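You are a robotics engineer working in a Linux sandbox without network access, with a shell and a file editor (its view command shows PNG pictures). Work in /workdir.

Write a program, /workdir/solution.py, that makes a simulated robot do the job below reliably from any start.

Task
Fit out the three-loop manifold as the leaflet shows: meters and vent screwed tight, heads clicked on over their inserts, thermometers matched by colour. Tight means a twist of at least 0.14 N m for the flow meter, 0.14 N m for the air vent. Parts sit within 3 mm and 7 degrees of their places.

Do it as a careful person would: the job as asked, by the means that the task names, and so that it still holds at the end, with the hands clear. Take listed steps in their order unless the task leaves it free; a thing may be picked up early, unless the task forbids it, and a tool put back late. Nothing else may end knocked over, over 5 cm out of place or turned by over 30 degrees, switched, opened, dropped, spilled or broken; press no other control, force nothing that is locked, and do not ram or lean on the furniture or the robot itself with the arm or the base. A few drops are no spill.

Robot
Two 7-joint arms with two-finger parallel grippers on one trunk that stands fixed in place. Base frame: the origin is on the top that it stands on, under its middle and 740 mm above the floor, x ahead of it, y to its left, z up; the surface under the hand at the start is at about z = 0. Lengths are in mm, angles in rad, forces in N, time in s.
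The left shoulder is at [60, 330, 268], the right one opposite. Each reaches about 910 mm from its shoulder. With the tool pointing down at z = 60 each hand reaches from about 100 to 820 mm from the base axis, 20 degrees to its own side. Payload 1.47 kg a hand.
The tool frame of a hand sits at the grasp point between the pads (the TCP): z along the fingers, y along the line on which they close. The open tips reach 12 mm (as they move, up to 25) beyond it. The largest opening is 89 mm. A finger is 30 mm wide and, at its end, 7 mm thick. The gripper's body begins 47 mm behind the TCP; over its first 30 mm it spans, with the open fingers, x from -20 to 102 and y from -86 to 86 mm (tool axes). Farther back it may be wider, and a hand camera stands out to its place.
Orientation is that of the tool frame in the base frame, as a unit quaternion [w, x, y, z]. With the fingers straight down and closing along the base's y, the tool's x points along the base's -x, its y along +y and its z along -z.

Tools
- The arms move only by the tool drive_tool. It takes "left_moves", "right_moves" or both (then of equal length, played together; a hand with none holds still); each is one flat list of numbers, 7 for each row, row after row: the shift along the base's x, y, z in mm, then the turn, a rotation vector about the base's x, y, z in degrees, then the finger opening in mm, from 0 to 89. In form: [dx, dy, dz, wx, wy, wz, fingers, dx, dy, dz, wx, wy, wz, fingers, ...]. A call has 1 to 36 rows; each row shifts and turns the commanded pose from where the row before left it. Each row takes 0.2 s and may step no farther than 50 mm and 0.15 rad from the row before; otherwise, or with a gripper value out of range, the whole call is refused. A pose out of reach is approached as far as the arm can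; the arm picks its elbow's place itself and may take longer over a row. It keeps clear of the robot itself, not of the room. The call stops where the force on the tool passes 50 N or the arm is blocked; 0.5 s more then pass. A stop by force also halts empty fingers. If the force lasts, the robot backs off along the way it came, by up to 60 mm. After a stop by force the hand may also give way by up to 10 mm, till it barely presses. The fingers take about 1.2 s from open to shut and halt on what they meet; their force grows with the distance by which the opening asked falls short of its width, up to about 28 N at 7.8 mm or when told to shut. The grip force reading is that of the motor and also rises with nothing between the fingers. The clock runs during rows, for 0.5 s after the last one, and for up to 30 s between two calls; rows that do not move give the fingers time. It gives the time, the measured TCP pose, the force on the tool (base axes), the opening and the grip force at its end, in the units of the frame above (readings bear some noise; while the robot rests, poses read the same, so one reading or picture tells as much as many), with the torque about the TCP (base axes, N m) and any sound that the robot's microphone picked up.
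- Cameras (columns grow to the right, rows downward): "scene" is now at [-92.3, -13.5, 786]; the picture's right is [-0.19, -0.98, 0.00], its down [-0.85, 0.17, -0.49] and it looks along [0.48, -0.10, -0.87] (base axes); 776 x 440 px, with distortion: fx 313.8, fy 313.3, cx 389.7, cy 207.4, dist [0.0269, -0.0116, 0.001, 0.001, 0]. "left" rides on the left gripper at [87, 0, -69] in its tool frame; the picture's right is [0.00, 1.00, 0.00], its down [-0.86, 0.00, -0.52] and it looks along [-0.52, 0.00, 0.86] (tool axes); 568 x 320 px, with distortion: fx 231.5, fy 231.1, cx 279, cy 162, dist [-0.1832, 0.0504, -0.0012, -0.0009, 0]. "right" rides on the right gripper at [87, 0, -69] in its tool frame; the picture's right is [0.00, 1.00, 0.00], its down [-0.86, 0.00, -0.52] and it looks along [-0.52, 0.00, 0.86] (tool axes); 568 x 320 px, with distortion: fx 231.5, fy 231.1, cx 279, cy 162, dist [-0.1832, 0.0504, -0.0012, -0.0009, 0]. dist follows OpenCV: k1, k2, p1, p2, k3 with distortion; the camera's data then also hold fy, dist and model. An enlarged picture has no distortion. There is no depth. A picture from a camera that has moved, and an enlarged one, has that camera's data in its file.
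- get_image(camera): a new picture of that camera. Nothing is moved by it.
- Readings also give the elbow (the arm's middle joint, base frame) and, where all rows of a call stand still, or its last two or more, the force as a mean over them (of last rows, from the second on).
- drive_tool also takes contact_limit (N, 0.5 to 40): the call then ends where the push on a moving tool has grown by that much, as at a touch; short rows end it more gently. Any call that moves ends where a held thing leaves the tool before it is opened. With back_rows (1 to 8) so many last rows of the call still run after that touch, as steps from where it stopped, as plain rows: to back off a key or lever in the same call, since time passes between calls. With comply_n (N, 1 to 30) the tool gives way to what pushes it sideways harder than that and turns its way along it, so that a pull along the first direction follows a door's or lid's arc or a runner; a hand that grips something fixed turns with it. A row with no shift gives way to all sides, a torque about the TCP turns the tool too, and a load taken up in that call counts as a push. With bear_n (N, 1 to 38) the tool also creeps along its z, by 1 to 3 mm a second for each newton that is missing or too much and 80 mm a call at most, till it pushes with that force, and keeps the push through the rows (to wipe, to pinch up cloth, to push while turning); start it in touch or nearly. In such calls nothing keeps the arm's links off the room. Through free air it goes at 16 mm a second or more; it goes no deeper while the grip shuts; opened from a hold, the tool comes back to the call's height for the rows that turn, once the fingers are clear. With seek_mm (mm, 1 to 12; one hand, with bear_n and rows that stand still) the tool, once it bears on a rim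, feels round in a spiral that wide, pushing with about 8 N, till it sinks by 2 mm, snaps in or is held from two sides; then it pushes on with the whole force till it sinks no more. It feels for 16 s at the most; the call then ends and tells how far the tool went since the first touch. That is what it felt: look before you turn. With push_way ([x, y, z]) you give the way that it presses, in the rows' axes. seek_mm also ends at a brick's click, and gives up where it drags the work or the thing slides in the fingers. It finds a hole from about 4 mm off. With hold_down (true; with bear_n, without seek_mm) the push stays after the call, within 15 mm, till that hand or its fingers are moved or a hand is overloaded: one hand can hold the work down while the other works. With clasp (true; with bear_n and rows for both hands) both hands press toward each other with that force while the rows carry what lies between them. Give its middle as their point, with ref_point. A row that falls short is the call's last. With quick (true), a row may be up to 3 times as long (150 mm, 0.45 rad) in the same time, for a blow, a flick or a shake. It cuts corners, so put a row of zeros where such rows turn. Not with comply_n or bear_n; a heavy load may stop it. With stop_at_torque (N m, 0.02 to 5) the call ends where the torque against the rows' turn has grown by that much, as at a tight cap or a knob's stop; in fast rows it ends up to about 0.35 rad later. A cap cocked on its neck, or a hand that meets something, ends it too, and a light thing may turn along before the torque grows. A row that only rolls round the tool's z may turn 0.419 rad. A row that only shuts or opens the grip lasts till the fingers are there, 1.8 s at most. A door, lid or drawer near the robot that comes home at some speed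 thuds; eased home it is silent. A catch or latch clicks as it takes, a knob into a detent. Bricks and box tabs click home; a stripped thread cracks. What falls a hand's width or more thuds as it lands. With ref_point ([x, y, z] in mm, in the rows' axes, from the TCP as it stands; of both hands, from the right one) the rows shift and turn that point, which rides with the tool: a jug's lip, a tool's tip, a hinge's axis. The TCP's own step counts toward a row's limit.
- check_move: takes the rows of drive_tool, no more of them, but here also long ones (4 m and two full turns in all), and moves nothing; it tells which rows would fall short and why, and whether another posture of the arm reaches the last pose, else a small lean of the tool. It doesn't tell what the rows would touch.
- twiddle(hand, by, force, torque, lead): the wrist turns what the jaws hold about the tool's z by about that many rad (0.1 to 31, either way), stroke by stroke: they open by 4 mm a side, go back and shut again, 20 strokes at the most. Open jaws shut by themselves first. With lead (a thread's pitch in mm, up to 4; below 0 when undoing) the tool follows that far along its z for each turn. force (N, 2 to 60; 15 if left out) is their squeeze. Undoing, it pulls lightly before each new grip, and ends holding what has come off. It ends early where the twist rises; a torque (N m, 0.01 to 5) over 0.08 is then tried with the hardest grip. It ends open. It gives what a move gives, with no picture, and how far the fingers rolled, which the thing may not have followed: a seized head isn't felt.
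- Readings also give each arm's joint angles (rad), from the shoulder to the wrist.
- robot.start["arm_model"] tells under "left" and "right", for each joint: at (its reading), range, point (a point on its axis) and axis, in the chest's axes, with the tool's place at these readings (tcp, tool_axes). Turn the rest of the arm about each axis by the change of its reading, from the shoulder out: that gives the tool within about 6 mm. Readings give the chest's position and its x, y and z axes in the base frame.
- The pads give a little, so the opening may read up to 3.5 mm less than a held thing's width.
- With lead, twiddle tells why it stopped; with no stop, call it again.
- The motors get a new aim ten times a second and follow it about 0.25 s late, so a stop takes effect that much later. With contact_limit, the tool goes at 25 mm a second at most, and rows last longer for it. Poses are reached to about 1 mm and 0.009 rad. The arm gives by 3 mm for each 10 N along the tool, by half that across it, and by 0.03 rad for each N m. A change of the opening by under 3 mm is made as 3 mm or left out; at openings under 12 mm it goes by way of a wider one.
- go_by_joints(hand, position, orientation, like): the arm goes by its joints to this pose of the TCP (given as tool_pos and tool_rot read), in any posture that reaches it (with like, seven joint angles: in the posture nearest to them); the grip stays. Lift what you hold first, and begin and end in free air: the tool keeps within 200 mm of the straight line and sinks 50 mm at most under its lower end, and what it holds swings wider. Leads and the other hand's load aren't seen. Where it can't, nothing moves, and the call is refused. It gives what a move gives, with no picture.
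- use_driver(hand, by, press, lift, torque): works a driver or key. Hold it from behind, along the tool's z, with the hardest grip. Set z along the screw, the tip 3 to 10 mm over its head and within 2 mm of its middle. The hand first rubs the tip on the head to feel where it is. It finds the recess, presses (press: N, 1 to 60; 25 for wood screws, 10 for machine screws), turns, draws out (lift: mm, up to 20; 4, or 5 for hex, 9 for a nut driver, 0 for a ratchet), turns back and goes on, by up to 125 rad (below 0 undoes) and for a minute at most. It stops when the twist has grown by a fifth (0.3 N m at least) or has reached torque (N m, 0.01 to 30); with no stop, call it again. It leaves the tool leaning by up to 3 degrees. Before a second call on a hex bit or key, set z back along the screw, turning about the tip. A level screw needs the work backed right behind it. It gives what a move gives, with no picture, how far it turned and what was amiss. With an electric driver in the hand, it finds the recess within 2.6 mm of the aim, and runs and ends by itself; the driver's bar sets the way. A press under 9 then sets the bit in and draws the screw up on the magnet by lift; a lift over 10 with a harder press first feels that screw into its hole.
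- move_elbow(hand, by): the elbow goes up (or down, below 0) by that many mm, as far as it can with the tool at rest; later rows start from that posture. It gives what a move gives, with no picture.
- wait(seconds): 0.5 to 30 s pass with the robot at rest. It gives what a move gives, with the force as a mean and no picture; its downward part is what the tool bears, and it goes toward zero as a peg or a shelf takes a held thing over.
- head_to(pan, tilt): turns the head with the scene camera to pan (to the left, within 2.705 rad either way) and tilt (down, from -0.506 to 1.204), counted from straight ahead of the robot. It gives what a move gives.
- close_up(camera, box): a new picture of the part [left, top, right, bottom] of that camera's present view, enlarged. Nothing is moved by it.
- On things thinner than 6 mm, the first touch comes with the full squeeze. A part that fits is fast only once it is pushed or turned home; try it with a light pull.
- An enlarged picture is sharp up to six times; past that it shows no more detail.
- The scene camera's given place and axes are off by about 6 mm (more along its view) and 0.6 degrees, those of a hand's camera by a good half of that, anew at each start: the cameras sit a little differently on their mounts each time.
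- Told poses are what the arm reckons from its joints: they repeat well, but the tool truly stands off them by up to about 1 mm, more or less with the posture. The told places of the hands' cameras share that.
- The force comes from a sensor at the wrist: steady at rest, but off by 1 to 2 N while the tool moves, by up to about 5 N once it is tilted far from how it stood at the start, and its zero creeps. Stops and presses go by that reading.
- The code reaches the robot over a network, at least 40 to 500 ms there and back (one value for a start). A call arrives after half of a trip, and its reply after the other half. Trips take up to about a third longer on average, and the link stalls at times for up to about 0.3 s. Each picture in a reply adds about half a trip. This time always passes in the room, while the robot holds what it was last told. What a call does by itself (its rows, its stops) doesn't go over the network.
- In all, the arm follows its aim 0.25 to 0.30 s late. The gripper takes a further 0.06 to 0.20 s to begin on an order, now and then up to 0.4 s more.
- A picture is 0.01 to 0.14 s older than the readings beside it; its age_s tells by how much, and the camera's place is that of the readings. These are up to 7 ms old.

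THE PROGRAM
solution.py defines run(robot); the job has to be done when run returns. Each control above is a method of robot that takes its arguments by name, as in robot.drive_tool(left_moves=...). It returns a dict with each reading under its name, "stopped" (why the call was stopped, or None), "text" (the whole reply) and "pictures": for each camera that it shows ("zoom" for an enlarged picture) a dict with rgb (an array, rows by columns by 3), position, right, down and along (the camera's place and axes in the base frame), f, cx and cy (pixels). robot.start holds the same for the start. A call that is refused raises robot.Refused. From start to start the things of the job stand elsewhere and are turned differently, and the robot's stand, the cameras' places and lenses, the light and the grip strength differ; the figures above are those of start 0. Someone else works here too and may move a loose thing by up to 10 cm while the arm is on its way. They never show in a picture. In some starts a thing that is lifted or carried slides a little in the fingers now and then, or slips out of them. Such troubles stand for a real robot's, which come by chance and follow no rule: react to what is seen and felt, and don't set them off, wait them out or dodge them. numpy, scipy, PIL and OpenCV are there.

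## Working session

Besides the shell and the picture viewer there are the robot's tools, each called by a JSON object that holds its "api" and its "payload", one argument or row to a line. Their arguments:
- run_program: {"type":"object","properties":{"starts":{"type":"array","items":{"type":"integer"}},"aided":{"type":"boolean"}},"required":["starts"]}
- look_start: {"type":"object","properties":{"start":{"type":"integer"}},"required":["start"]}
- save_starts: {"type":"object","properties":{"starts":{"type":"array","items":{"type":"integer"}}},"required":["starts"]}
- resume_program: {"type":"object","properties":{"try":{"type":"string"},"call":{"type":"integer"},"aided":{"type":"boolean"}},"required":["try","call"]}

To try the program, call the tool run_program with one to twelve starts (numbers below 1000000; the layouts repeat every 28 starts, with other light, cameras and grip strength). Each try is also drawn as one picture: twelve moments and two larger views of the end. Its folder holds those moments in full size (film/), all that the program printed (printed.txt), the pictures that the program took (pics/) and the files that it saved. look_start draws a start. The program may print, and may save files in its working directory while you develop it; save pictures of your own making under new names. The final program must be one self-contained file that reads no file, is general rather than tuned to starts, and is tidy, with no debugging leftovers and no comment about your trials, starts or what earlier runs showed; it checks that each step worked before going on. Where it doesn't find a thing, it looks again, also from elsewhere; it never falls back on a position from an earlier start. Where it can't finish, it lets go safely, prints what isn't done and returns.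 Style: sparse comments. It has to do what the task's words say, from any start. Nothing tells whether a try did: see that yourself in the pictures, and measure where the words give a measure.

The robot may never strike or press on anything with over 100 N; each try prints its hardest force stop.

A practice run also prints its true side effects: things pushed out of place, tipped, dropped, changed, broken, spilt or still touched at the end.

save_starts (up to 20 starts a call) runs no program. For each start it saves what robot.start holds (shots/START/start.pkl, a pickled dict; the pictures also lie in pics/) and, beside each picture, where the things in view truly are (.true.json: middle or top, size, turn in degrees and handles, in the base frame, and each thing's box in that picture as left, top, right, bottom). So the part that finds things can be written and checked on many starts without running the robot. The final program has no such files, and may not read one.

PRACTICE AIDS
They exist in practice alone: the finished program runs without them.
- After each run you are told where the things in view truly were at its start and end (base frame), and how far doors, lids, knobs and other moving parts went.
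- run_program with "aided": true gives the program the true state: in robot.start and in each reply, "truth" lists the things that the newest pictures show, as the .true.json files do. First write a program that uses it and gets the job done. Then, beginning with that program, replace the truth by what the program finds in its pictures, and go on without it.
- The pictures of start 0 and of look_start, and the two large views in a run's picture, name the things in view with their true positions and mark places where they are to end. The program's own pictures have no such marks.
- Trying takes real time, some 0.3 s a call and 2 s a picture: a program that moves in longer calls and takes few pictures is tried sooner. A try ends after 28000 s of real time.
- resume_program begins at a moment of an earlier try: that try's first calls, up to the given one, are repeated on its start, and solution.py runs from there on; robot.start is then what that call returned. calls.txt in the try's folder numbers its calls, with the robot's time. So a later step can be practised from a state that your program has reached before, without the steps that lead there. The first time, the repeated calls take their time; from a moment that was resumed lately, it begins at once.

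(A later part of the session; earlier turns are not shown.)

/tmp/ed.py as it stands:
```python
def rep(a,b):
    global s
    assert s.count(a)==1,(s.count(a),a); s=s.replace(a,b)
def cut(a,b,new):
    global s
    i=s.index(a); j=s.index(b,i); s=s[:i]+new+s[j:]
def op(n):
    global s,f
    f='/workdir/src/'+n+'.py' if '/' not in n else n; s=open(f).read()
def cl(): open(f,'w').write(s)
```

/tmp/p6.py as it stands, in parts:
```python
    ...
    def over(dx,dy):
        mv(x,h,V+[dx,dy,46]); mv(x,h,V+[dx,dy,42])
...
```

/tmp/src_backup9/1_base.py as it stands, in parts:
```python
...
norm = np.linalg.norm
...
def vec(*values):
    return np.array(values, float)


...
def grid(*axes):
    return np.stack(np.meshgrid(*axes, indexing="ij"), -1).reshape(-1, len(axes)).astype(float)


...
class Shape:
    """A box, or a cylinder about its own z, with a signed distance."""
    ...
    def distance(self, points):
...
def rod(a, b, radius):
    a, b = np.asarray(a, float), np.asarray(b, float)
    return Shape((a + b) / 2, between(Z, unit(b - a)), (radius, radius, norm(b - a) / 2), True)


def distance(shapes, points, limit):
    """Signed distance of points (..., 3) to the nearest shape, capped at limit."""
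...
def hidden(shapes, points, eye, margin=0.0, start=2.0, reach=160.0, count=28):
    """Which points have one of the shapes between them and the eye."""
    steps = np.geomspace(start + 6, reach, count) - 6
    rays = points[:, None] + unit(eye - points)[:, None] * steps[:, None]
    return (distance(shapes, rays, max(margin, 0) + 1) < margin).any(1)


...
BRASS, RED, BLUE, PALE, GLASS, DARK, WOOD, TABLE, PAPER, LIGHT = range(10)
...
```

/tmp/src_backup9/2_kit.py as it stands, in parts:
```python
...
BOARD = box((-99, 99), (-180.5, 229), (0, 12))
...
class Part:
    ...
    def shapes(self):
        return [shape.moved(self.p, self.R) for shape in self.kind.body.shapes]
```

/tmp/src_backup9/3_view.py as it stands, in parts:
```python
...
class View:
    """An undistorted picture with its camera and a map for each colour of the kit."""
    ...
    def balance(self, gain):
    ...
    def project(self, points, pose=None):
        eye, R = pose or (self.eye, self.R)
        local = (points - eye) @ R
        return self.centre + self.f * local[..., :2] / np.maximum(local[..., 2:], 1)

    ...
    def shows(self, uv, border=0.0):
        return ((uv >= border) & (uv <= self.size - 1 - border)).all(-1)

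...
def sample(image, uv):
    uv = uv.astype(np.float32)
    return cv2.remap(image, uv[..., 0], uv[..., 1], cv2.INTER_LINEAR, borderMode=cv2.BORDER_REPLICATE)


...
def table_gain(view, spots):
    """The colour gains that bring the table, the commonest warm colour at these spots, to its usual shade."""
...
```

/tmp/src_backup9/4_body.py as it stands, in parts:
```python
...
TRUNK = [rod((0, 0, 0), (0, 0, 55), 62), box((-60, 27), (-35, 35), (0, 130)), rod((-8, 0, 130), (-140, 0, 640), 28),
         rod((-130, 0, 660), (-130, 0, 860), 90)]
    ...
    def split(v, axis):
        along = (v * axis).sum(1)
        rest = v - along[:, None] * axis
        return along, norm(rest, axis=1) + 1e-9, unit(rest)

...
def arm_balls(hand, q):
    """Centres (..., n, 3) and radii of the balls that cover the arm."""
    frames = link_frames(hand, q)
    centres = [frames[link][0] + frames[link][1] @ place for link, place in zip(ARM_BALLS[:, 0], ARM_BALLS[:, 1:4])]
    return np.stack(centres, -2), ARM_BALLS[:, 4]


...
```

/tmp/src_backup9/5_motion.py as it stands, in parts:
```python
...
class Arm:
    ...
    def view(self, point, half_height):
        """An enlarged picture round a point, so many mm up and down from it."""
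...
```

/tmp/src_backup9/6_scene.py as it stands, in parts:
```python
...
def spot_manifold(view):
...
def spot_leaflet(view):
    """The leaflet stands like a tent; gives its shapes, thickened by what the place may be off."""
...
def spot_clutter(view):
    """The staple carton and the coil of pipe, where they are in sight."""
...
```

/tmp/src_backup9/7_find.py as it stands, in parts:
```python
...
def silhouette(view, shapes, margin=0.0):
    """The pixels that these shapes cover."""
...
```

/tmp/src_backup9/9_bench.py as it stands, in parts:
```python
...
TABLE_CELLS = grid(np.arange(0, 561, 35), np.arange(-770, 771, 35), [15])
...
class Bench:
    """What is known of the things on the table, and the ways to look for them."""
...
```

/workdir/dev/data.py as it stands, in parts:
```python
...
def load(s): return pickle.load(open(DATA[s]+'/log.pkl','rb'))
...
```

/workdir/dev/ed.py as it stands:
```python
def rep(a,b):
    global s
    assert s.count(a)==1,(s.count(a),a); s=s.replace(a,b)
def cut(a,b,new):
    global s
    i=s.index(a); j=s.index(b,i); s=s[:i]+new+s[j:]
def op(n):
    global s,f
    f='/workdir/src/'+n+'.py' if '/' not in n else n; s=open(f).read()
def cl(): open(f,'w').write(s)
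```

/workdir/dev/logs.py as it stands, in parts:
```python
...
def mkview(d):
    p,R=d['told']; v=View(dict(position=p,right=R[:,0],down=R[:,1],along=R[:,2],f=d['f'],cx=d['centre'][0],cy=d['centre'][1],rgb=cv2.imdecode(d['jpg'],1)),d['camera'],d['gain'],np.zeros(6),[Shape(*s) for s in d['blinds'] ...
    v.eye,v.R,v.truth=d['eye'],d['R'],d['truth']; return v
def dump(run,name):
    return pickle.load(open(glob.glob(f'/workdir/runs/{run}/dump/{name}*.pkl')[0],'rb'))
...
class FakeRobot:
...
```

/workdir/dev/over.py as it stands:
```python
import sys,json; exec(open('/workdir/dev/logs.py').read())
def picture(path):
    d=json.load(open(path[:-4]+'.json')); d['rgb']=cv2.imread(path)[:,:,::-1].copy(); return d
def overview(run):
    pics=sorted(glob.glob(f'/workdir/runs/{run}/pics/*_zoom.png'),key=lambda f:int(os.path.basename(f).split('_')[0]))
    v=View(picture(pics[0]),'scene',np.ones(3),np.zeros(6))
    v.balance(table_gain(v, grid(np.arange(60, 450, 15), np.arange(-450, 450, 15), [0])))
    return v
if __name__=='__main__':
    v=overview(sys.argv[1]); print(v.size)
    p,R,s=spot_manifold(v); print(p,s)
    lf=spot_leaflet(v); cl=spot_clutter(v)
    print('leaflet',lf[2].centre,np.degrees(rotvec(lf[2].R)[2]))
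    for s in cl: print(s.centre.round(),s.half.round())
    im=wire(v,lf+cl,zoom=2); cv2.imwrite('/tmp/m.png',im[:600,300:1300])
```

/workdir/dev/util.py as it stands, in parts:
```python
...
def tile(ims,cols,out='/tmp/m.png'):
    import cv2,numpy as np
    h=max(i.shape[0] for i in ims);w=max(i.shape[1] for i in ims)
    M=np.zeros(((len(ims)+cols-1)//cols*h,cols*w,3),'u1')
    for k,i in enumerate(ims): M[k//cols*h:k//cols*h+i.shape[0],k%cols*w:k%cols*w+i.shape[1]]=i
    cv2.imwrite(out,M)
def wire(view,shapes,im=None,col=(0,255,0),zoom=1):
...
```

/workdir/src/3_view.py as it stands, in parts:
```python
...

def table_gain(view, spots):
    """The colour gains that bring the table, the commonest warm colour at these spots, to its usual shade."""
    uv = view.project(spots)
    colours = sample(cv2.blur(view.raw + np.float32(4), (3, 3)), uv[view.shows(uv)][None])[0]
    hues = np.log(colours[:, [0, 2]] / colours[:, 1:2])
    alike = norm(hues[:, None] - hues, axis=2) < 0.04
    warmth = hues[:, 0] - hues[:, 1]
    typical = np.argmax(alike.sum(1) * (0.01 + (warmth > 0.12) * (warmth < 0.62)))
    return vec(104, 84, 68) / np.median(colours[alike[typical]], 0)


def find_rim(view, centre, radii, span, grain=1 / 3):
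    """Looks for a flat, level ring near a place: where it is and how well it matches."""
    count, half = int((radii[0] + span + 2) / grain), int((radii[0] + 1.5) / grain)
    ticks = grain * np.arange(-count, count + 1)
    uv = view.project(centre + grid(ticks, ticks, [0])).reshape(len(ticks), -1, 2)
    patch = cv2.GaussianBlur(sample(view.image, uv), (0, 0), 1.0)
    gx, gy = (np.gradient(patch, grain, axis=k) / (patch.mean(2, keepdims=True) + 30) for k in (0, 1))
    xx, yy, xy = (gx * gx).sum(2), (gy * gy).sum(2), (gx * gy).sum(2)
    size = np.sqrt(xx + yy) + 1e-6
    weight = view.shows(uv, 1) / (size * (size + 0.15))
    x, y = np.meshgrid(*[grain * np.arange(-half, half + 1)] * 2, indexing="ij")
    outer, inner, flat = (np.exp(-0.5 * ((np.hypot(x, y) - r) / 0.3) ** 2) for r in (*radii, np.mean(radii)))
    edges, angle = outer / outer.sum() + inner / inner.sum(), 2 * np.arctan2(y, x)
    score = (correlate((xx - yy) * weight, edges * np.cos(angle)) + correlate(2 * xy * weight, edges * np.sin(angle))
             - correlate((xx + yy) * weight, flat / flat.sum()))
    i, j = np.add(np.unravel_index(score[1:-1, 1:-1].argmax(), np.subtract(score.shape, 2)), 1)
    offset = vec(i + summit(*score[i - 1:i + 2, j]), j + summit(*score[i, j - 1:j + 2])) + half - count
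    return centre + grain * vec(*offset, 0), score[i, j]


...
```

```bash
cd /workdir && cat > /tmp/t.py <<'EOF'
exec(open('/workdir/dev/over.py').read().split("if __name__")[0])
v=overview('038_start109')
lf=spot_leaflet(v); cl=spot_clutter(v)
a=wire(v,lf+cl)
g=lambda m: cv2.cvtColor(np.uint8(255*np.clip(m,0,1)),cv2.COLOR_GRAY2BGR)
tile([a,g(v.maps[PAPER]),g(v.maps[TABLE]),g(v.maps[WOOD])],2)
uv=v.project(np.array([[560,64,140.],[520,200,20],[520,-100,20],[300,-400,0],[100,100,0]]))
for u,w in uv.astype(int): print(u,w,v.image[w-2:w+3,u-2:u+3].mean((0,1)).round(), v.raw[w-2:w+3,u-2:u+3].mean((0,1)).round())
EOF
python3 /tmp/t.py
```

```text
369 149 [117.  91.  66.] [211. 167. 130.]
328 185 [130. 101.  74.] [234. 185. 146.]
422 185 [138. 109.  81.] [249. 201. 161.]
532 251 [82. 55. 37.] [147.  99.  71.]
351 324 [67. 46. 30.] [118.  82.  58.]
```

View /tmp/m.png

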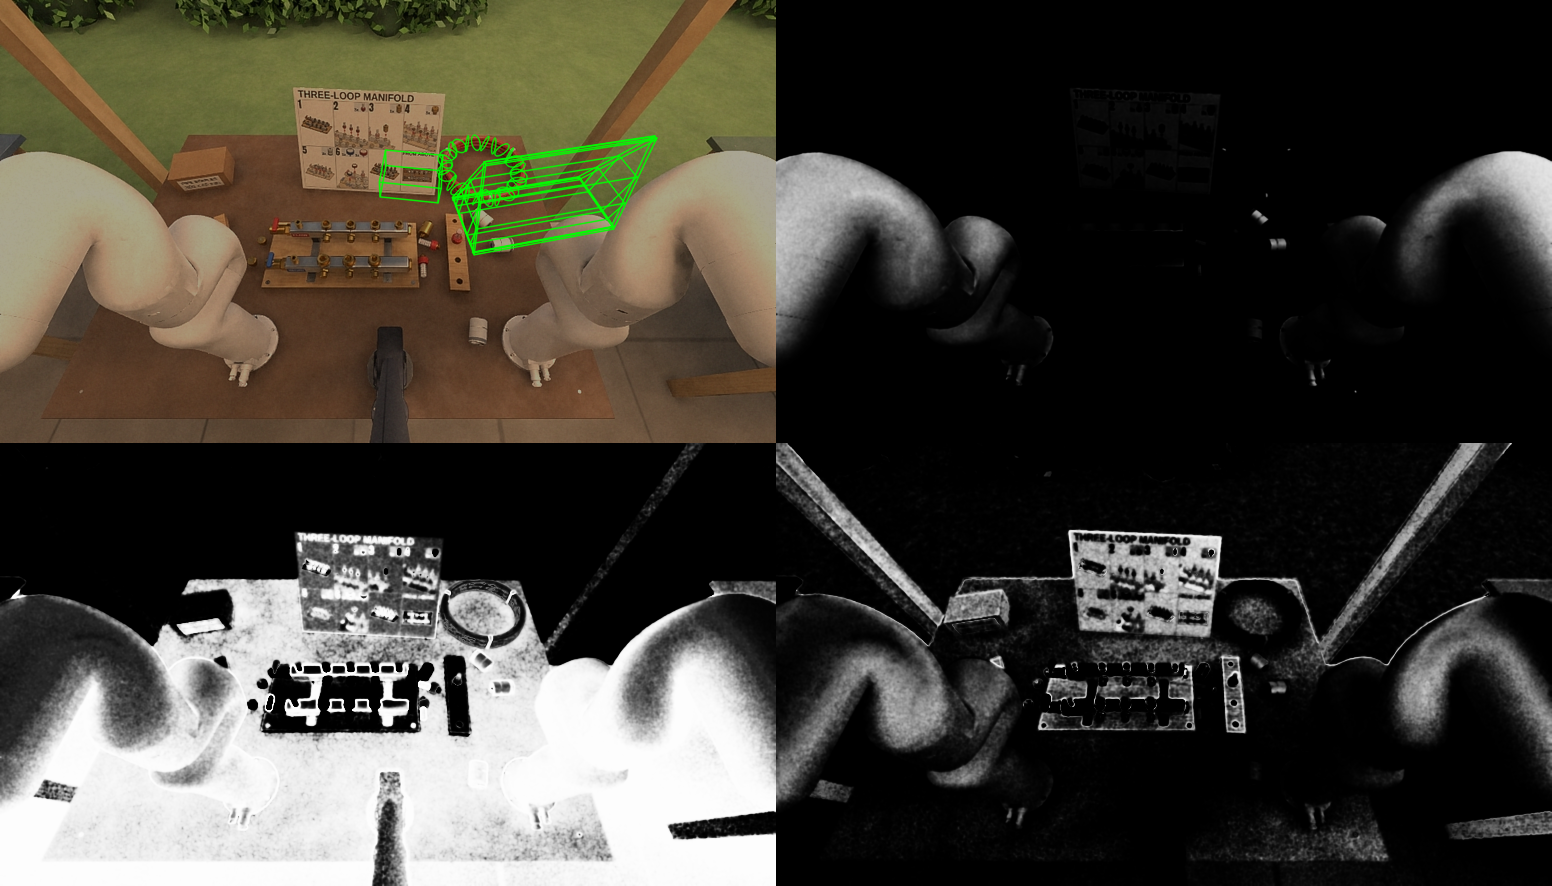

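```bash
cd /workdir && cat > dev/evalover.py <<'EOF'
exec(open('/workdir/dev/over.py').read().split("if __name__")[0])
from multiprocessing import Pool
def runs():
    seen={}
    for d in sorted(glob.glob('/workdir/runs/0[2-9]*_start*')):
        pics=sorted(glob.glob(d+'/pics/*_zoom.png'),key=lambda f:int(os.path.basename(f).split('_')[0]))
        if pics and picture(pics[0])['position'][2]>700: seen[int(d.split('start')[1])]=pics[0]
    return seen
def truth(n,name):
    for f in glob.glob(f'/workdir/shots/{n%28}/pics/*.true.json'):
        d=json.load(open(f)); d=d if isinstance(d,list) else d.get('things',d)
        for t in d:
            if t['name']==name: return t
_sp=search_place
def one(item):
    global search_place
    n,path=item
    v=View(picture(path),'scene',np.ones(3),np.zeros(6))
    g=table_gain(v, grid(np.arange(60, 450, 15), np.arange(-450, 450, 15), [0])); v.balance(g)
    sc=[]
    def spy(*a): r=_sp(*a); sc.append(r); return r
    search_place=spy
    p,R,s=spot_manifold(v); spot_leaflet(v); spot_clutter(v)
    t=truth(n,'manifold leaflet')
    ref=np.median(sample(v.raw+np.float32(4),v.project(grid(np.arange(40,110,10),np.arange(70,200,10),[0])*np.array([[1,1,1]]))[None])[0],0)
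    return f"{n:4d} ref*gain {(ref*g).round()} man {s:.2f} leaf {sc[1][2]:.2f} err {norm(sc[1][0][:2]-t['centre'][:2]) if t else -1:.0f} carton {sc[2][2]:.2f} {sc[2][0][:2].round()} coil {sc[3][2]:.2f} {sc[3][0][:2].round()}"
if __name__=='__main__':
    with Pool(8) as P:
        for l in P.map(one,sorted(runs().items())): print(l)
EOF
nproc; ls shots/0/pics; head -c 400 shots/0/pics/*scene.true.json; time OMP_NUM_THREADS=1 python3 dev/evalover.py
```

```text
2
000_left.json
000_left.png
000_left.true.json
000_right.json
000_right.png
000_right.true.json
000_scene.json
000_scene.png
000_scene.true.json
{"time_s": 0.0, "things": [{"name": "valve insert", "centre": [181.0, 126.0, 15.0], "size": [23.0, 23.0, 30.0], "yaw": 15.0, "tilt": 0, "foot_top_z": [0.0, 30.0], "box": [308, 267, 318, 278]}, {"name": "valve insert", "centre": [241.0, 62.0, 15.0], "size": [23.0, 23.0, 30.0], "yaw": -57.0, "tilt": 0, "foot_top_z": [0.0, 30.0], "box": [331, 241, 340, 251]}, {"name": "valve insert", "centre": [320.0
Still running in the background as job /tmp/bash_jobs.1000/f8d20d6c3bf1 (pid 13059).
```

```bash
cd /workdir; J=/tmp/bash_jobs.1000/f8d20d6c3bf1; cat $J/rc 2>/dev/null; tail -n +11 $J/stdout | cut -c1-200 | tail -90; cat $J/stderr | tail; ps aux | grep evalover | head -12 | cut -c1-150
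```

```text
{"time_s": 0.0, "things": [{"name": "valve insert", "centre": [181.0, 126.0, 15.0], "size": [23.0, 23.0, 30.0], "yaw": 15.0, "tilt": 0, "foot_top_z": [0.0, 30.0], "box": [308, 267, 318, 278]}, {"name"
agent    13220  0.0  0.0   4320  2596 ?        S    16:48   0:00 grep evalover
```

```bash
cd /workdir && kill -- -$(cat /tmp/bash_jobs.1000/f8d20d6c3bf1/pid); sleep 1; sed -i 's/    with Pool(8) as P:/    if 1:/; s/for l in P.map(one,sorted(runs().items())): print(l)/for l in map(one,sorted(runs().items())): print(l,flush=True)/' dev/evalover.py && free -m | head -2 && time timeout 550 python3 dev/evalover.py > /tmp/over0.txt; cat /tmp/over0.txt | tr -s ' ' | sed 's/ref\*gain//; s/\.\]/]/g; s/\. / /g'
```

```text
               total        used        free      shared  buff/cache   available
Mem:            3984         305        3749          13         106        3679
 0  [110 91 75] man 4.80 leaf 3.13 err 11 carton 1.91 [580 302] coil 0.89 [ 586 -594]
 1  [113 91 74] man 4.82 leaf 3.19 err 12 carton 1.89 [556 604] coil 0.88 [ 566 -292]
 2  [106 86 71] man 4.70 leaf 2.68 err 14 carton 1.80 [560 594] coil 0.82 [ 586 -304]
 3  [110 88 71] man 4.58 leaf 3.25 err 9 carton 2.09 [530 250] coil 0.83 [ 550 -658]
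 4  [113 92 74] man 4.85 leaf 3.19 err 9 carton 1.98 [572 292] coil 0.86 [ 584 -614]
 5  [102 82 67] man 4.58 leaf 2.71 err 1 carton 2.02 [518 248] coil 0.79 [ 538 -650]
 6  [99 81 66] man 4.62 leaf 3.00 err 12 carton 2.09 [520 242] coil 0.83 [ 548 -660]
 7  [108 88 72] man 4.62 leaf 3.23 err 9 carton 2.25 [518 256] coil 0.76 [ 544 -640]
 8  [110 89 72] man 4.84 leaf 3.17 err 3 carton 2.00 [576 300] coil 0.88 [ 584 -606]
 9  [113 91 74] man 4.82 leaf 3.11 err 8 carton 2.17 [586 300] coil 0.85 [ 590 -608]
 10  [110 89 72] man 4.56 leaf 2.80 err 21 carton 2.29 [528 260] coil 0.73 [ 558 -646]
 11  [106 86 71] man 4.76 leaf 3.26 err 6 carton 1.78 [572 602] coil 0.84 [ 586 -298]
 12  [107 88 73] man 4.37 leaf 2.84 err 7 carton 1.83 [558 590] coil 0.86 [ 574 -292]
 13  [104 82 67] man 4.61 leaf 3.21 err 18 carton 2.12 [500 254] coil 0.82 [ 528 -638]
 14  [113 92 74] man 4.84 leaf 3.09 err 14 carton 2.00 [576 310] coil 0.87 [ 594 -602]
 15  [110 89 73] man 4.83 leaf 2.99 err 8 carton 1.82 [566 606] coil 0.85 [ 586 -290]
 16  [107 87 71] man 4.85 leaf 3.08 err 15 carton 1.64 [586 602] coil 0.77 [ 602 -308]
 17  [109 89 72] man 4.78 leaf 3.17 err 9 carton 1.46 [560 568] coil 0.84 [ 588 -350]
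 18  [111 88 71] man 4.85 leaf 2.82 err 10 carton 2.05 [ 572 -562] coil 0.86 [ 596 -600]
 19  [115 93 76] man 4.45 leaf 3.23 err 13 carton 2.09 [530 250] coil 0.80 [ 560 -660]
 20  [114 90 71] man 4.69 leaf 3.03 err 24 carton 1.94 [542 268] coil 0.71 [ 556 -634]
 21  [108 87 71] man 4.76 leaf 2.58 err 8 carton 2.21 [562 300] coil 0.68 [ 590 -612]
 22  [108 88 71] man 4.82 leaf 3.24 err 8 carton 1.82 [558 600] coil 0.86 [ 574 -292]
 23  [112 92 76] man 4.88 leaf 3.05 err 12 carton 1.53 [580 598] coil 0.83 [ 592 -300]
 24  [109 89 73] man 4.70 leaf 3.20 err -1 carton 1.74 [552 580] coil 0.87 [ 578 -306]
 25  [103 84 69] man 4.51 leaf 2.75 err 16 carton 1.96 [580 594] coil 0.75 [ 596 -310]
 26  [106 86 71] man 4.69 leaf 3.19 err 8 carton 2.15 [516 250] coil 0.81 [ 532 -650]
 27  [112 91 74] man 4.78 leaf 3.16 err 7 carton 1.72 [562 294] coil 0.87 [ 572 -604]
 28  [106 84 69] man 4.77 leaf 2.98 err 11 carton 1.90 [570 310] coil 0.88 [ 580 -596]
 29  [112 92 75] man 4.56 leaf 3.10 err 10 carton 1.77 [576 594] coil 0.89 [ 592 -294]
 30  [109 89 73] man 4.86 leaf 2.70 err 16 carton 1.87 [586 616] coil 0.80 [ 602 -296]
 31  [103 83 65] man 4.64 leaf 3.05 err 8 carton 2.15 [516 236] coil 0.78 [ 530 -658]
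 32  [111 91 75] man 4.65 leaf 2.66 err 9 carton 2.03 [ 542 -582] coil 0.89 [ 564 -600]
 33  [112 90 72] man 4.63 leaf 3.13 err 21 carton 2.15 [532 256] coil 0.76 [ 560 -630]
 34  [102 82 66] man 4.59 leaf 3.06 err 10 carton 2.03 [522 244] coil 0.80 [ 552 -650]
 35  [106 86 73] man 4.56 leaf 3.27 err 10 carton 2.19 [532 248] coil 0.85 [ 538 -670]
 36  [115 92 73] man 4.72 leaf 2.84 err 28 carton 1.74 [594 310] coil 0.79 [ 620 -608]
 37  [113 91 74] man 4.67 leaf 3.07 err 3 carton 1.92 [574 290] coil 0.87 [ 584 -604]
 38  [108 86 70] man 4.58 leaf 2.67 err 16 carton 1.89 [502 252] coil 0.85 [ 524 -636]
 39  [115 94 77] man 4.70 leaf 3.22 err 21 carton 1.75 [586 600] coil 0.79 [ 606 -310]
 40  [106 87 71] man 4.75 leaf 2.66 err 13 carton 1.95 [ 558 -288] coil 0.68 [ 592 -310]
 41  [99 79 64] man 4.55 leaf 3.02 err 16 carton 2.00 [530 246] coil 0.77 [ 554 -654]
 42  [114 93 76] man 4.74 leaf 3.16 err 14 carton 1.98 [548 300] coil 0.92 [ 580 -580]
 43  [115 94 77] man 4.85 leaf 3.13 err 17 carton 1.78 [592 610] coil 0.86 [ 592 -296]
 44  [111 91 76] man 4.76 leaf 3.26 err 8 carton 1.76 [566 608] coil 0.88 [ 586 -288]
 45  [117 95 78] man 4.73 leaf 3.21 err 7 carton 1.76 [572 552] coil 0.83 [ 592 -356]
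 46  [120 97 78] man 4.75 leaf 3.11 err 20 carton 2.08 [592 304] coil 0.85 [ 606 -612]
 47  [108 85 67] man 4.66 leaf 3.06 err 16 carton 1.79 [520 262] coil 0.79 [ 540 -638]
 48  [95 75 60] man 4.45 leaf 2.89 err 11 carton 2.09 [520 248] coil 0.76 [ 550 -666]
 49  [113 91 76] man 4.79 leaf 3.23 err 6 carton 2.06 [568 288] coil 0.87 [ 578 -616]
 50  [106 87 73] man 4.81 leaf 2.93 err 4 carton 1.83 [560 594] coil 0.87 [ 576 -296]
 51  [114 93 76] man 4.80 leaf 3.25 err 4 carton 1.74 [564 592] coil 0.87 [ 592 -296]
 52  [109 89 73] man 4.85 leaf 2.81 err -1 carton 1.88 [588 624] coil 0.81 [ 600 -294]
 53  [104 85 70] man 4.80 leaf 3.19 err 17 carton 1.85 [558 610] coil 0.88 [ 570 -282]
 54  [86 70 58] man 4.41 leaf 2.90 err 13 carton 2.05 [520 256] coil 0.75 [ 550 -638]
 55  [121 96 77] man 4.73 leaf 3.25 err 10 carton 1.91 [578 292] coil 0.89 [ 596 -610]
 58  [107 87 71] man 4.73 leaf 2.97 err 12 carton 1.60 [562 618] coil 0.85 [ 576 -290]
 64  [113 91 74] man 4.80 leaf 2.97 err 13 carton 1.89 [554 300] coil 0.89 [ 574 -582]
 65  [117 94 76] man 4.87 leaf 3.17 err 8 carton 1.77 [568 300] coil 0.86 [ 584 -594]
 72  [110 89 73] man 4.82 leaf 3.04 err 10 carton 1.85 [578 610] coil 0.80 [ 592 -304]
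 92  [114 92 75] man 4.72 leaf 3.11 err 17 carton 2.04 [578 314] coil 0.88 [ 598 -598]
 100  [112 91 75] man 4.86 leaf 3.11 err 15 carton 1.68 [582 604] coil 0.79 [ 602 -308]
 101  [108 88 72] man 4.71 leaf 2.62 err 12 carton 1.83 [ 472 -108] coil 0.83 [ 572 -342]
 102  [112 90 73] man 4.76 leaf 3.03 err 15 carton 1.89 [568 310] coil 0.88 [ 584 -584]
 103  [107 84 66] man 4.72 leaf 2.82 err 9 carton 1.80 [524 256] coil 0.79 [ 552 -646]
 104  [117 95 76] man 4.66 leaf 3.23 err 12 carton 2.06 [520 234] coil 0.86 [ 540 -670]
 105  [112 90 75] man 4.73 leaf 3.21 err 19 carton 1.96 [582 312] coil 0.87 [ 614 -612]
 106  [109 89 74] man 4.86 leaf 3.02 err 16 carton 1.85 [562 622] coil 0.83 [ 578 -288]
 107  [110 89 72] man 4.84 leaf 2.69 err 3 carton 1.61 [564 628] coil 0.75 [ 586 -298]
 108  [96 79 64] man 4.82 leaf 3.07 err -1 carton 1.61 [562 614] coil 0.85 [ 568 -280]
 109  [68 45 31] man 4.03 leaf 0.65 err 519 carton 1.59 [548 -62] coil 0.75 [ 590 -294]
 110  [111 90 74] man 4.56 leaf 3.24 err 14 carton 2.02 [504 234] coil 0.80 [ 528 -656]
 111  [111 90 73] man 4.80 leaf 3.27 err 16 carton 1.99 [560 304] coil 0.88 [ 582 -594]
real	4m5.220s
user	3m16.610s
sys	0m45.605s
```

```bash
cd /workdir
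cat > /tmp/t.py <<'EOF'
exec(open('/workdir/dev/evalover.py').read().split("if __name__")[0])
R_=runs(); pickle.dump(R_,open('/tmp/overs.pkl','wb'))
spots=grid(np.arange(60, 450, 15), np.arange(-450, 450, 15), [0])
ims=[]
g=lambda m: cv2.cvtColor(np.uint8(255*np.clip(m,0,1)),cv2.COLOR_GRAY2BGR)
for n in (18,32,40,101):
    v=View(picture(R_[n]),'scene',np.ones(3),np.zeros(6)); v.balance(table_gain(v,spots))
    ims+=[wire(v,spot_clutter(v)[:1])[70:260,110:700],g(v.maps[WOOD])[70:260,110:700]]
tile(ims,2)
v=View(picture(R_[109]),'scene',np.ones(3),np.zeros(6)); gain=table_gain(v,spots); print('109 reference colour',vec(104,84,68)/gain)
for name,uv in dict(table=(340,330),table2=(470,300),armL=(200,250),armR=(590,260),board=(300,283)).items():
    c=v.raw[uv[1]-2:uv[1]+3,uv[0]-2:uv[0]+3].mean((0,1))+4; print(name,c.round(),'warmth',np.log(c[0]/c[2]).round(2))
EOF
python3 /tmp/t.py
```

```text
Traceback (most recent call last):
  File "/tmp/t.py", line 1, in <module>
    exec(open('/workdir/dev/evalover.py').read().split("if __name__")[0])
    ~~~~^^^^^^^^^^^^^^^^^^^^^^^^^^^^^^^^^^^^^^^^^^^^^^^^^^^^^^^^^^^^^^^^^
  File "<string>", line 1
    exec(open('/workdir/dev/over.py').read().split("
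                                                   ^
SyntaxError: unterminated string literal (detected at line 1)
```

```bash
cd /workdir && sed -i '1s/.*/exec(open("\/workdir\/dev\/evalover.py").read().rsplit("if __name__",1)[0])/' /tmp/t.py && python3 /tmp/t.py
```

```text
109 reference colour [190.30706787 158.09222412 138.870224  ]
table [119.  83.  61.] warmth 0.67
table2 [105.  71.  49.] warmth 0.75
armL [258. 249. 220.] warmth 0.16
armR [162. 141. 127.] warmth 0.25
board [186. 127.  75.] warmth 0.91
```

View /tmp/m.png

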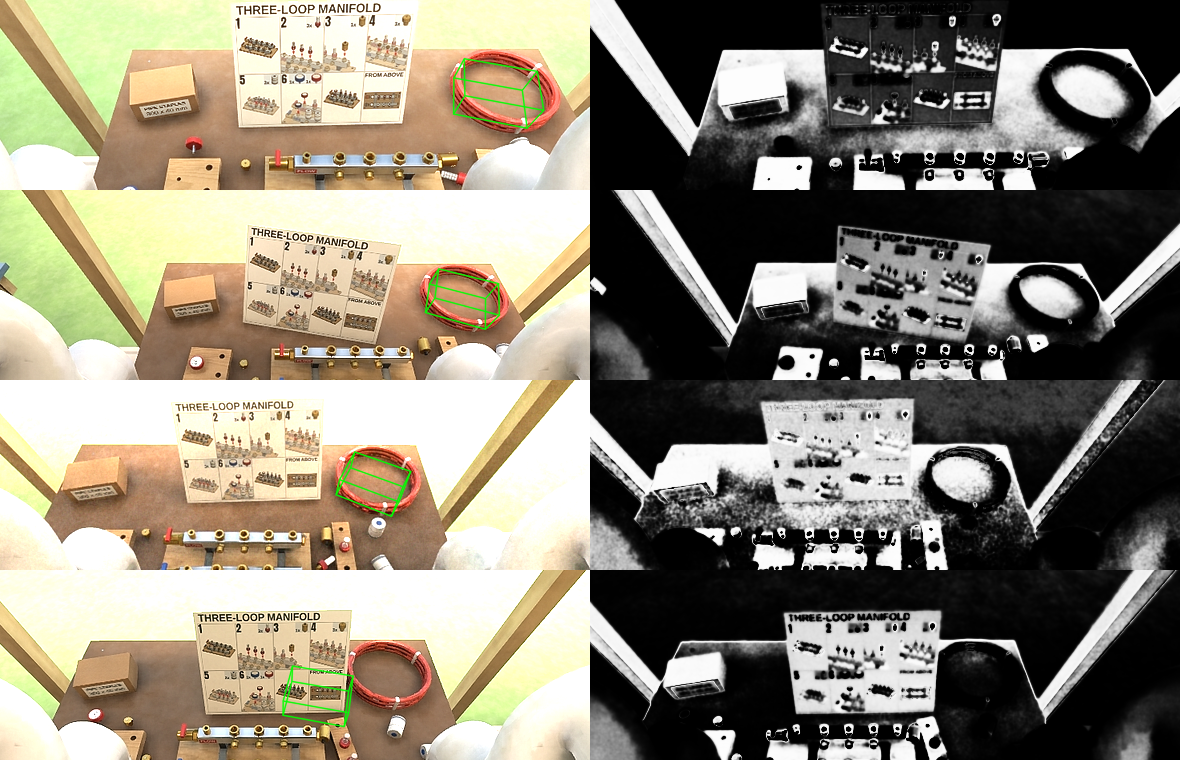

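```bash
cd /workdir && cat > /tmp/t2.py <<'EOF'
exec(open("/workdir/dev/evalover.py").read().rsplit("if __name__",1)[0])
R_=pickle.load(open('/tmp/overs.pkl','rb'))
st=pickle.load(open('/workdir/shots/0/start.pkl','rb'))
b=Bench(FakeRobot(st)); body=[s for a in b.arms for s in a.shapes(a.rest)]+TRUNK
spots=grid(np.arange(0, 450, 15), np.arange(-450, 450, 15), [0])
def clusters(v,spots,known):
    uv=v.project(spots); u,w=np.clip(uv.round(),0,v.size-1).astype(int).T
    shown=v.shows(uv)&~silhouette(v,known)[w,u]
    c=cv2.blur(v.raw+np.float32(4),(3,3))[w[shown],u[shown]]
    h=np.log(c[:,[0,2]]/c[:,1:2]); alike=norm(h[:,None]-h,axis=2)<0.04
    k=alike.sum(1).argmax(); far=norm(h-h[k],axis=1)>0.1
    k2=(alike.sum(1)*far).argmax()
    return len(c),alike[k].sum(),np.median(c[alike[k]],0),alike[k2].sum(),np.median(c[alike[k2]],0)
rows=[]
for n,path in sorted(R_.items()):
    v=View(picture(path),'scene',np.ones(3),np.zeros(6))
    old=vec(104,84,68)/table_gain(v,grid(np.arange(60, 450, 15), np.arange(-450, 450, 15), [0]))
    N,n1,c1,n2,c2=clusters(v,spots,body)
    rows.append((n,N,n1,n2,n2/n1,*(c1/old),np.log(c1[0]/c1[2]),c2[1]/c1[1]))
rows=np.array(rows); np.set_printoptions(suppress=True,precision=2,linewidth=150)
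print('n N n1 n2 ratio new/old(rgb) warmth second/first'); print(np.percentile(rows,[0,5,50,95,100],axis=0))
print(rows[np.argsort(-rows[:,4])[:5]]); print(rows[np.argsort(-np.abs(np.log(rows[:,6])))[:5]])
v=View(picture(R_[109]),'scene',np.ones(3),np.zeros(6)); im=v.raw[:,:,::-1].copy(); im[silhouette(v,body)]//=2
for u,w in v.project(spots).astype(int): cv2.circle(im,(int(u),int(w)),0,(0,255,0))
cv2.imwrite('/tmp/m.png',im)
EOF
python3 /tmp/t2.py
```

```text
n N n1 n2 ratio new/old(rgb) warmth second/first
[[  0.   216.    50.     7.     0.04   0.76   0.62   0.49   0.29   0.82]
 [  3.6  221.6   55.6   10.6    0.07   1.01   1.     0.97   0.33   0.88]
 [ 36.   225.   112.    33.     0.42   1.06   1.05   1.04   0.46   1.43]
 [107.4  230.   163.6   69.6    0.69   1.23   1.21   1.19   0.6    1.69]
 [111.   230.   179.    84.     0.82   1.37   1.36   1.34   0.74   2.4 ]]
[[ 28.   230.   102.    84.     0.82   1.15   1.12   1.09   0.36   1.62]
 [ 10.   227.    85.    68.     0.8    1.03   1.03   1.03   0.31   1.68]
 [ 44.   224.    54.    38.     0.7    1.03   1.02   0.99   0.51   1.47]
 [100.   227.    50.    35.     0.7    1.02   0.99   0.98   0.47   1.42]
 [105.   221.   115.    78.     0.68   1.06   1.05   1.04   0.5    1.68]]
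[[109.   224.    64.    30.     0.47   0.76   0.62   0.49   0.74   1.33]
 [ 25.   228.    75.    38.     0.51   1.37   1.36   1.34   0.46   1.07]
 [ 12.   223.    95.    30.     0.32   1.29   1.28   1.24   0.54   1.21]
 [ 18.   230.   128.    68.     0.53   1.24   1.22   1.19   0.7    1.57]
 [ 40.   224.    55.    25.     0.45   1.3    1.22   1.17   0.52   1.23]]
```

View /tmp/m.png

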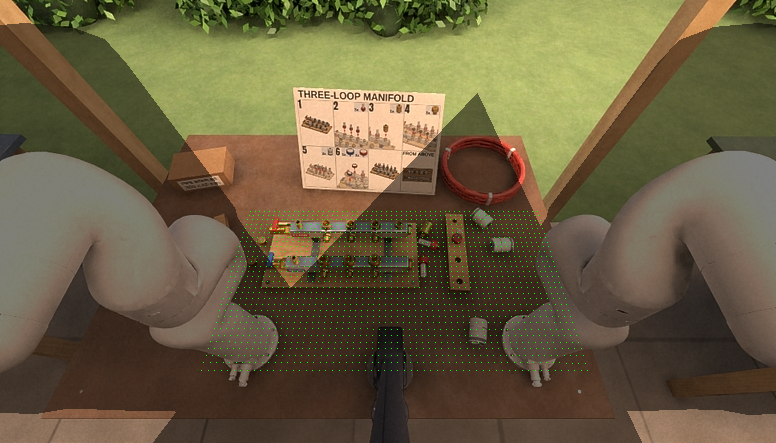

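```bash
cd /workdir && python3 - <<'EOF'
s=open('/tmp/t2.py').read()
s=s.replace("body=[s for a in b.arms for s in a.shapes(a.rest)]+TRUNK","body=[rod(c-r*Z,c+r*Z,r) for a in b.arms for c,r in zip(*arm_balls(a.hand,a.rest))]+TRUNK")
s=s.replace("shown=v.shows(uv)&~silhouette(v,known)[w,u]","shown=v.shows(uv)&~hidden(known,spots,v.eye,0,2,650,60)")
s=s.replace("im[silhouette(v,body)]//=2","spots=spots[~hidden(body,spots,v.eye,0,2,650,60)]")
s=s.replace("np.arange(0, 450, 15), np.arange(-450, 450, 15), [0])\ndef","np.arange(60, 450, 15), np.arange(-450, 450, 15), [0])\ndef")
open('/tmp/t2.py','w').write(s)
EOF
python3 /tmp/t2.py
```

```text
n N n1 n2 ratio new/old(rgb) warmth second/first
[[   0.   1337.    333.    107.      0.19    0.66    0.54    0.44    0.26    0.76]
 [   3.6  1337.    392.    111.8     0.21    0.99    0.99    0.99    0.3     1.06]
 [  36.   1337.    526.    153.      0.3     1.      1.      1.      0.43    1.44]
 [ 107.4  1337.    593.6   191.8     0.4     1.01    1.01    1.01    0.55    1.64]
 [ 111.   1337.    629.    220.      0.66    1.04    1.03    1.02    0.71    1.74]]
[[  32.   1337.    333.    220.      0.66    0.99    0.99    1.      0.43    1.01]
 [  35.   1337.    490.    208.      0.42    1.      1.      1.      0.43    1.34]
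 [  54.   1337.    380.    157.      0.41    1.04    1.03    1.02    0.44    0.76]
 [ 105.   1337.    497.    202.      0.41    1.      1.      1.      0.47    1.57]
 [  21.   1337.    436.    172.      0.39    1.      1.      1.      0.5     1.26]]
[[ 109.   1337.    536.    147.      0.27    0.66    0.54    0.44    0.71    1.51]
 [  54.   1337.    380.    157.      0.41    1.04    1.03    1.02    0.44    0.76]
 [  18.   1337.    492.    167.      0.34    1.03    1.01    1.      0.68    1.74]
 [   3.   1337.    482.    165.      0.34    1.02    1.01    1.      0.64    1.37]
 [ 108.   1337.    504.    110.      0.22    1.01    1.01    1.02    0.47    1.45]]
```

```bash
cd /workdir && cp -r src /tmp/src_old && cat > /tmp/e.py <<'EOF'
exec(open('/workdir/dev/ed.py').read())
op('3_view')
cut('def table_gain(view, spots):','def find_rim','''def table_gain(view, spots, known):
    """The colour gains that bring the table, the commonest colour at the spots in sight, to its usual shade."""
    uv = view.project(spots[~hidden(view.blinds + known, spots, view.eye, 0, 2, 0.8 * view.eye[2], 60)])
    if view.shows(uv).sum() < 5:
        return np.full(3, np.nan)
    colours = sample(cv2.blur(view.raw + np.float32(4), (3, 3)), uv[view.shows(uv)][None])[0]
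    hues = np.log(colours[:, [0, 2]] / colours[:, 1:2])
    alike = norm(hues[:, None] - hues, axis=2) < 0.04
    return vec(104, 84, 68) / np.median(colours[alike[alike.sum(1).argmax()]], 0)


''')
cl()
EOF
python3 /tmp/e.py && cat > /tmp/t3.py <<'EOF'
exec(open('/workdir/dev/logs.py').read())
np.set_printoptions(suppress=True,precision=2,linewidth=150)
rows=[]
for d in sorted(glob.glob('/workdir/runs/03[1-7]_start*')):
    fs=sorted(glob.glob(d+'/dump/find_*.pkl'),key=lambda f:int(f[:-4].split('_')[-1]))[:2]
    for f in fs:
        D=pickle.load(open(f,'rb'))
        if D['near'] is not None: continue
        views=[mkview(v) for v in D['views']]; known=[Shape(*s) for s in D['known']]; board=Shape(*D['supports'][-1])
        p=board.centre-board.R@BOARD.centre; side=1 if views[0].camera=='left' else -1
        cells=TABLE_CELLS[distance(known,TABLE_CELLS,10)>5]
        cells=cells[(np.abs(cells[:,1]-p[1])<620)&(distance([board],cells,10)>3.1)]
        own=cells[((cells[:,1]-p[1])*side>150)&(cells[:,0]>20)&(cells[:,0]<500)]
        G=np.array([table_gain(v,own*(1,1,0),known) for v in views]); g=np.nanmedian(G,0); old=D['views'][0]['gain']
        hue=lambda g: np.log(g[...,2]/g[...,0])
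        rows.append((int(d.split('start')[1]),side,len(views),np.isnan(G[:,0]).sum(),*(g/old),hue(g)-hue(old),hue(g)+0.425,np.nanmax(np.abs(hue(G)-hue(g))),(np.abs(hue(G)-hue(g))>0.1).sum()))
rows=np.array(rows); print(len(rows),'n side views nan new/old(rgb) dhue warmth maxdev outliers'); print(np.percentile(rows,[0,5,50,95,100],axis=0))
print(rows[np.argsort(-np.abs(rows[:,7]))[:4]]); print(rows[np.argsort(-rows[:,10]-rows[:,9])[:4]])
EOF
time python3 /tmp/t3.py
```

```text
120 n side views nan new/old(rgb) dhue warmth maxdev outliers
[[ 5.   -1.    4.    0.    0.96  0.96  0.96 -0.03  0.12  0.01  0.  ]
 [ 8.95 -1.    4.    0.    0.99  0.99  0.98 -0.02  0.25  0.01  0.  ]
 [33.5   0.    5.    0.    1.    1.    1.   -0.    0.42  0.04  0.  ]
 [64.05  1.    7.    0.    1.01  1.01  1.02  0.01  0.54  0.09  0.  ]
 [92.    1.    8.    0.    1.03  1.03  1.03  0.03  0.58  0.11  1.  ]]
[[10.   -1.    6.    0.    1.    0.99  0.97 -0.03  0.24  0.02  0.  ]
 [ 5.    1.    7.    0.    1.    1.    1.03  0.03  0.39  0.06  0.  ]
 [10.   -1.    5.    0.    1.02  1.    0.99 -0.03  0.24  0.04  0.  ]
 [33.   -1.    5.    0.    0.99  1.    1.02  0.03  0.55  0.05  0.  ]]
[[ 8.    1.    6.    0.    0.99  0.99  1.    0.02  0.42  0.11  1.  ]
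 [64.    1.    6.    0.    0.99  1.    1.    0.    0.41  0.11  1.  ]
 [46.    1.    5.    0.    1.    1.    1.01  0.01  0.49  0.11  1.  ]
 [54.    1.    7.    0.    1.03  1.01  1.01 -0.02  0.33  0.1   1.  ]]
real	0m8.139s
user	0m7.546s
sys	0m0.237s
```

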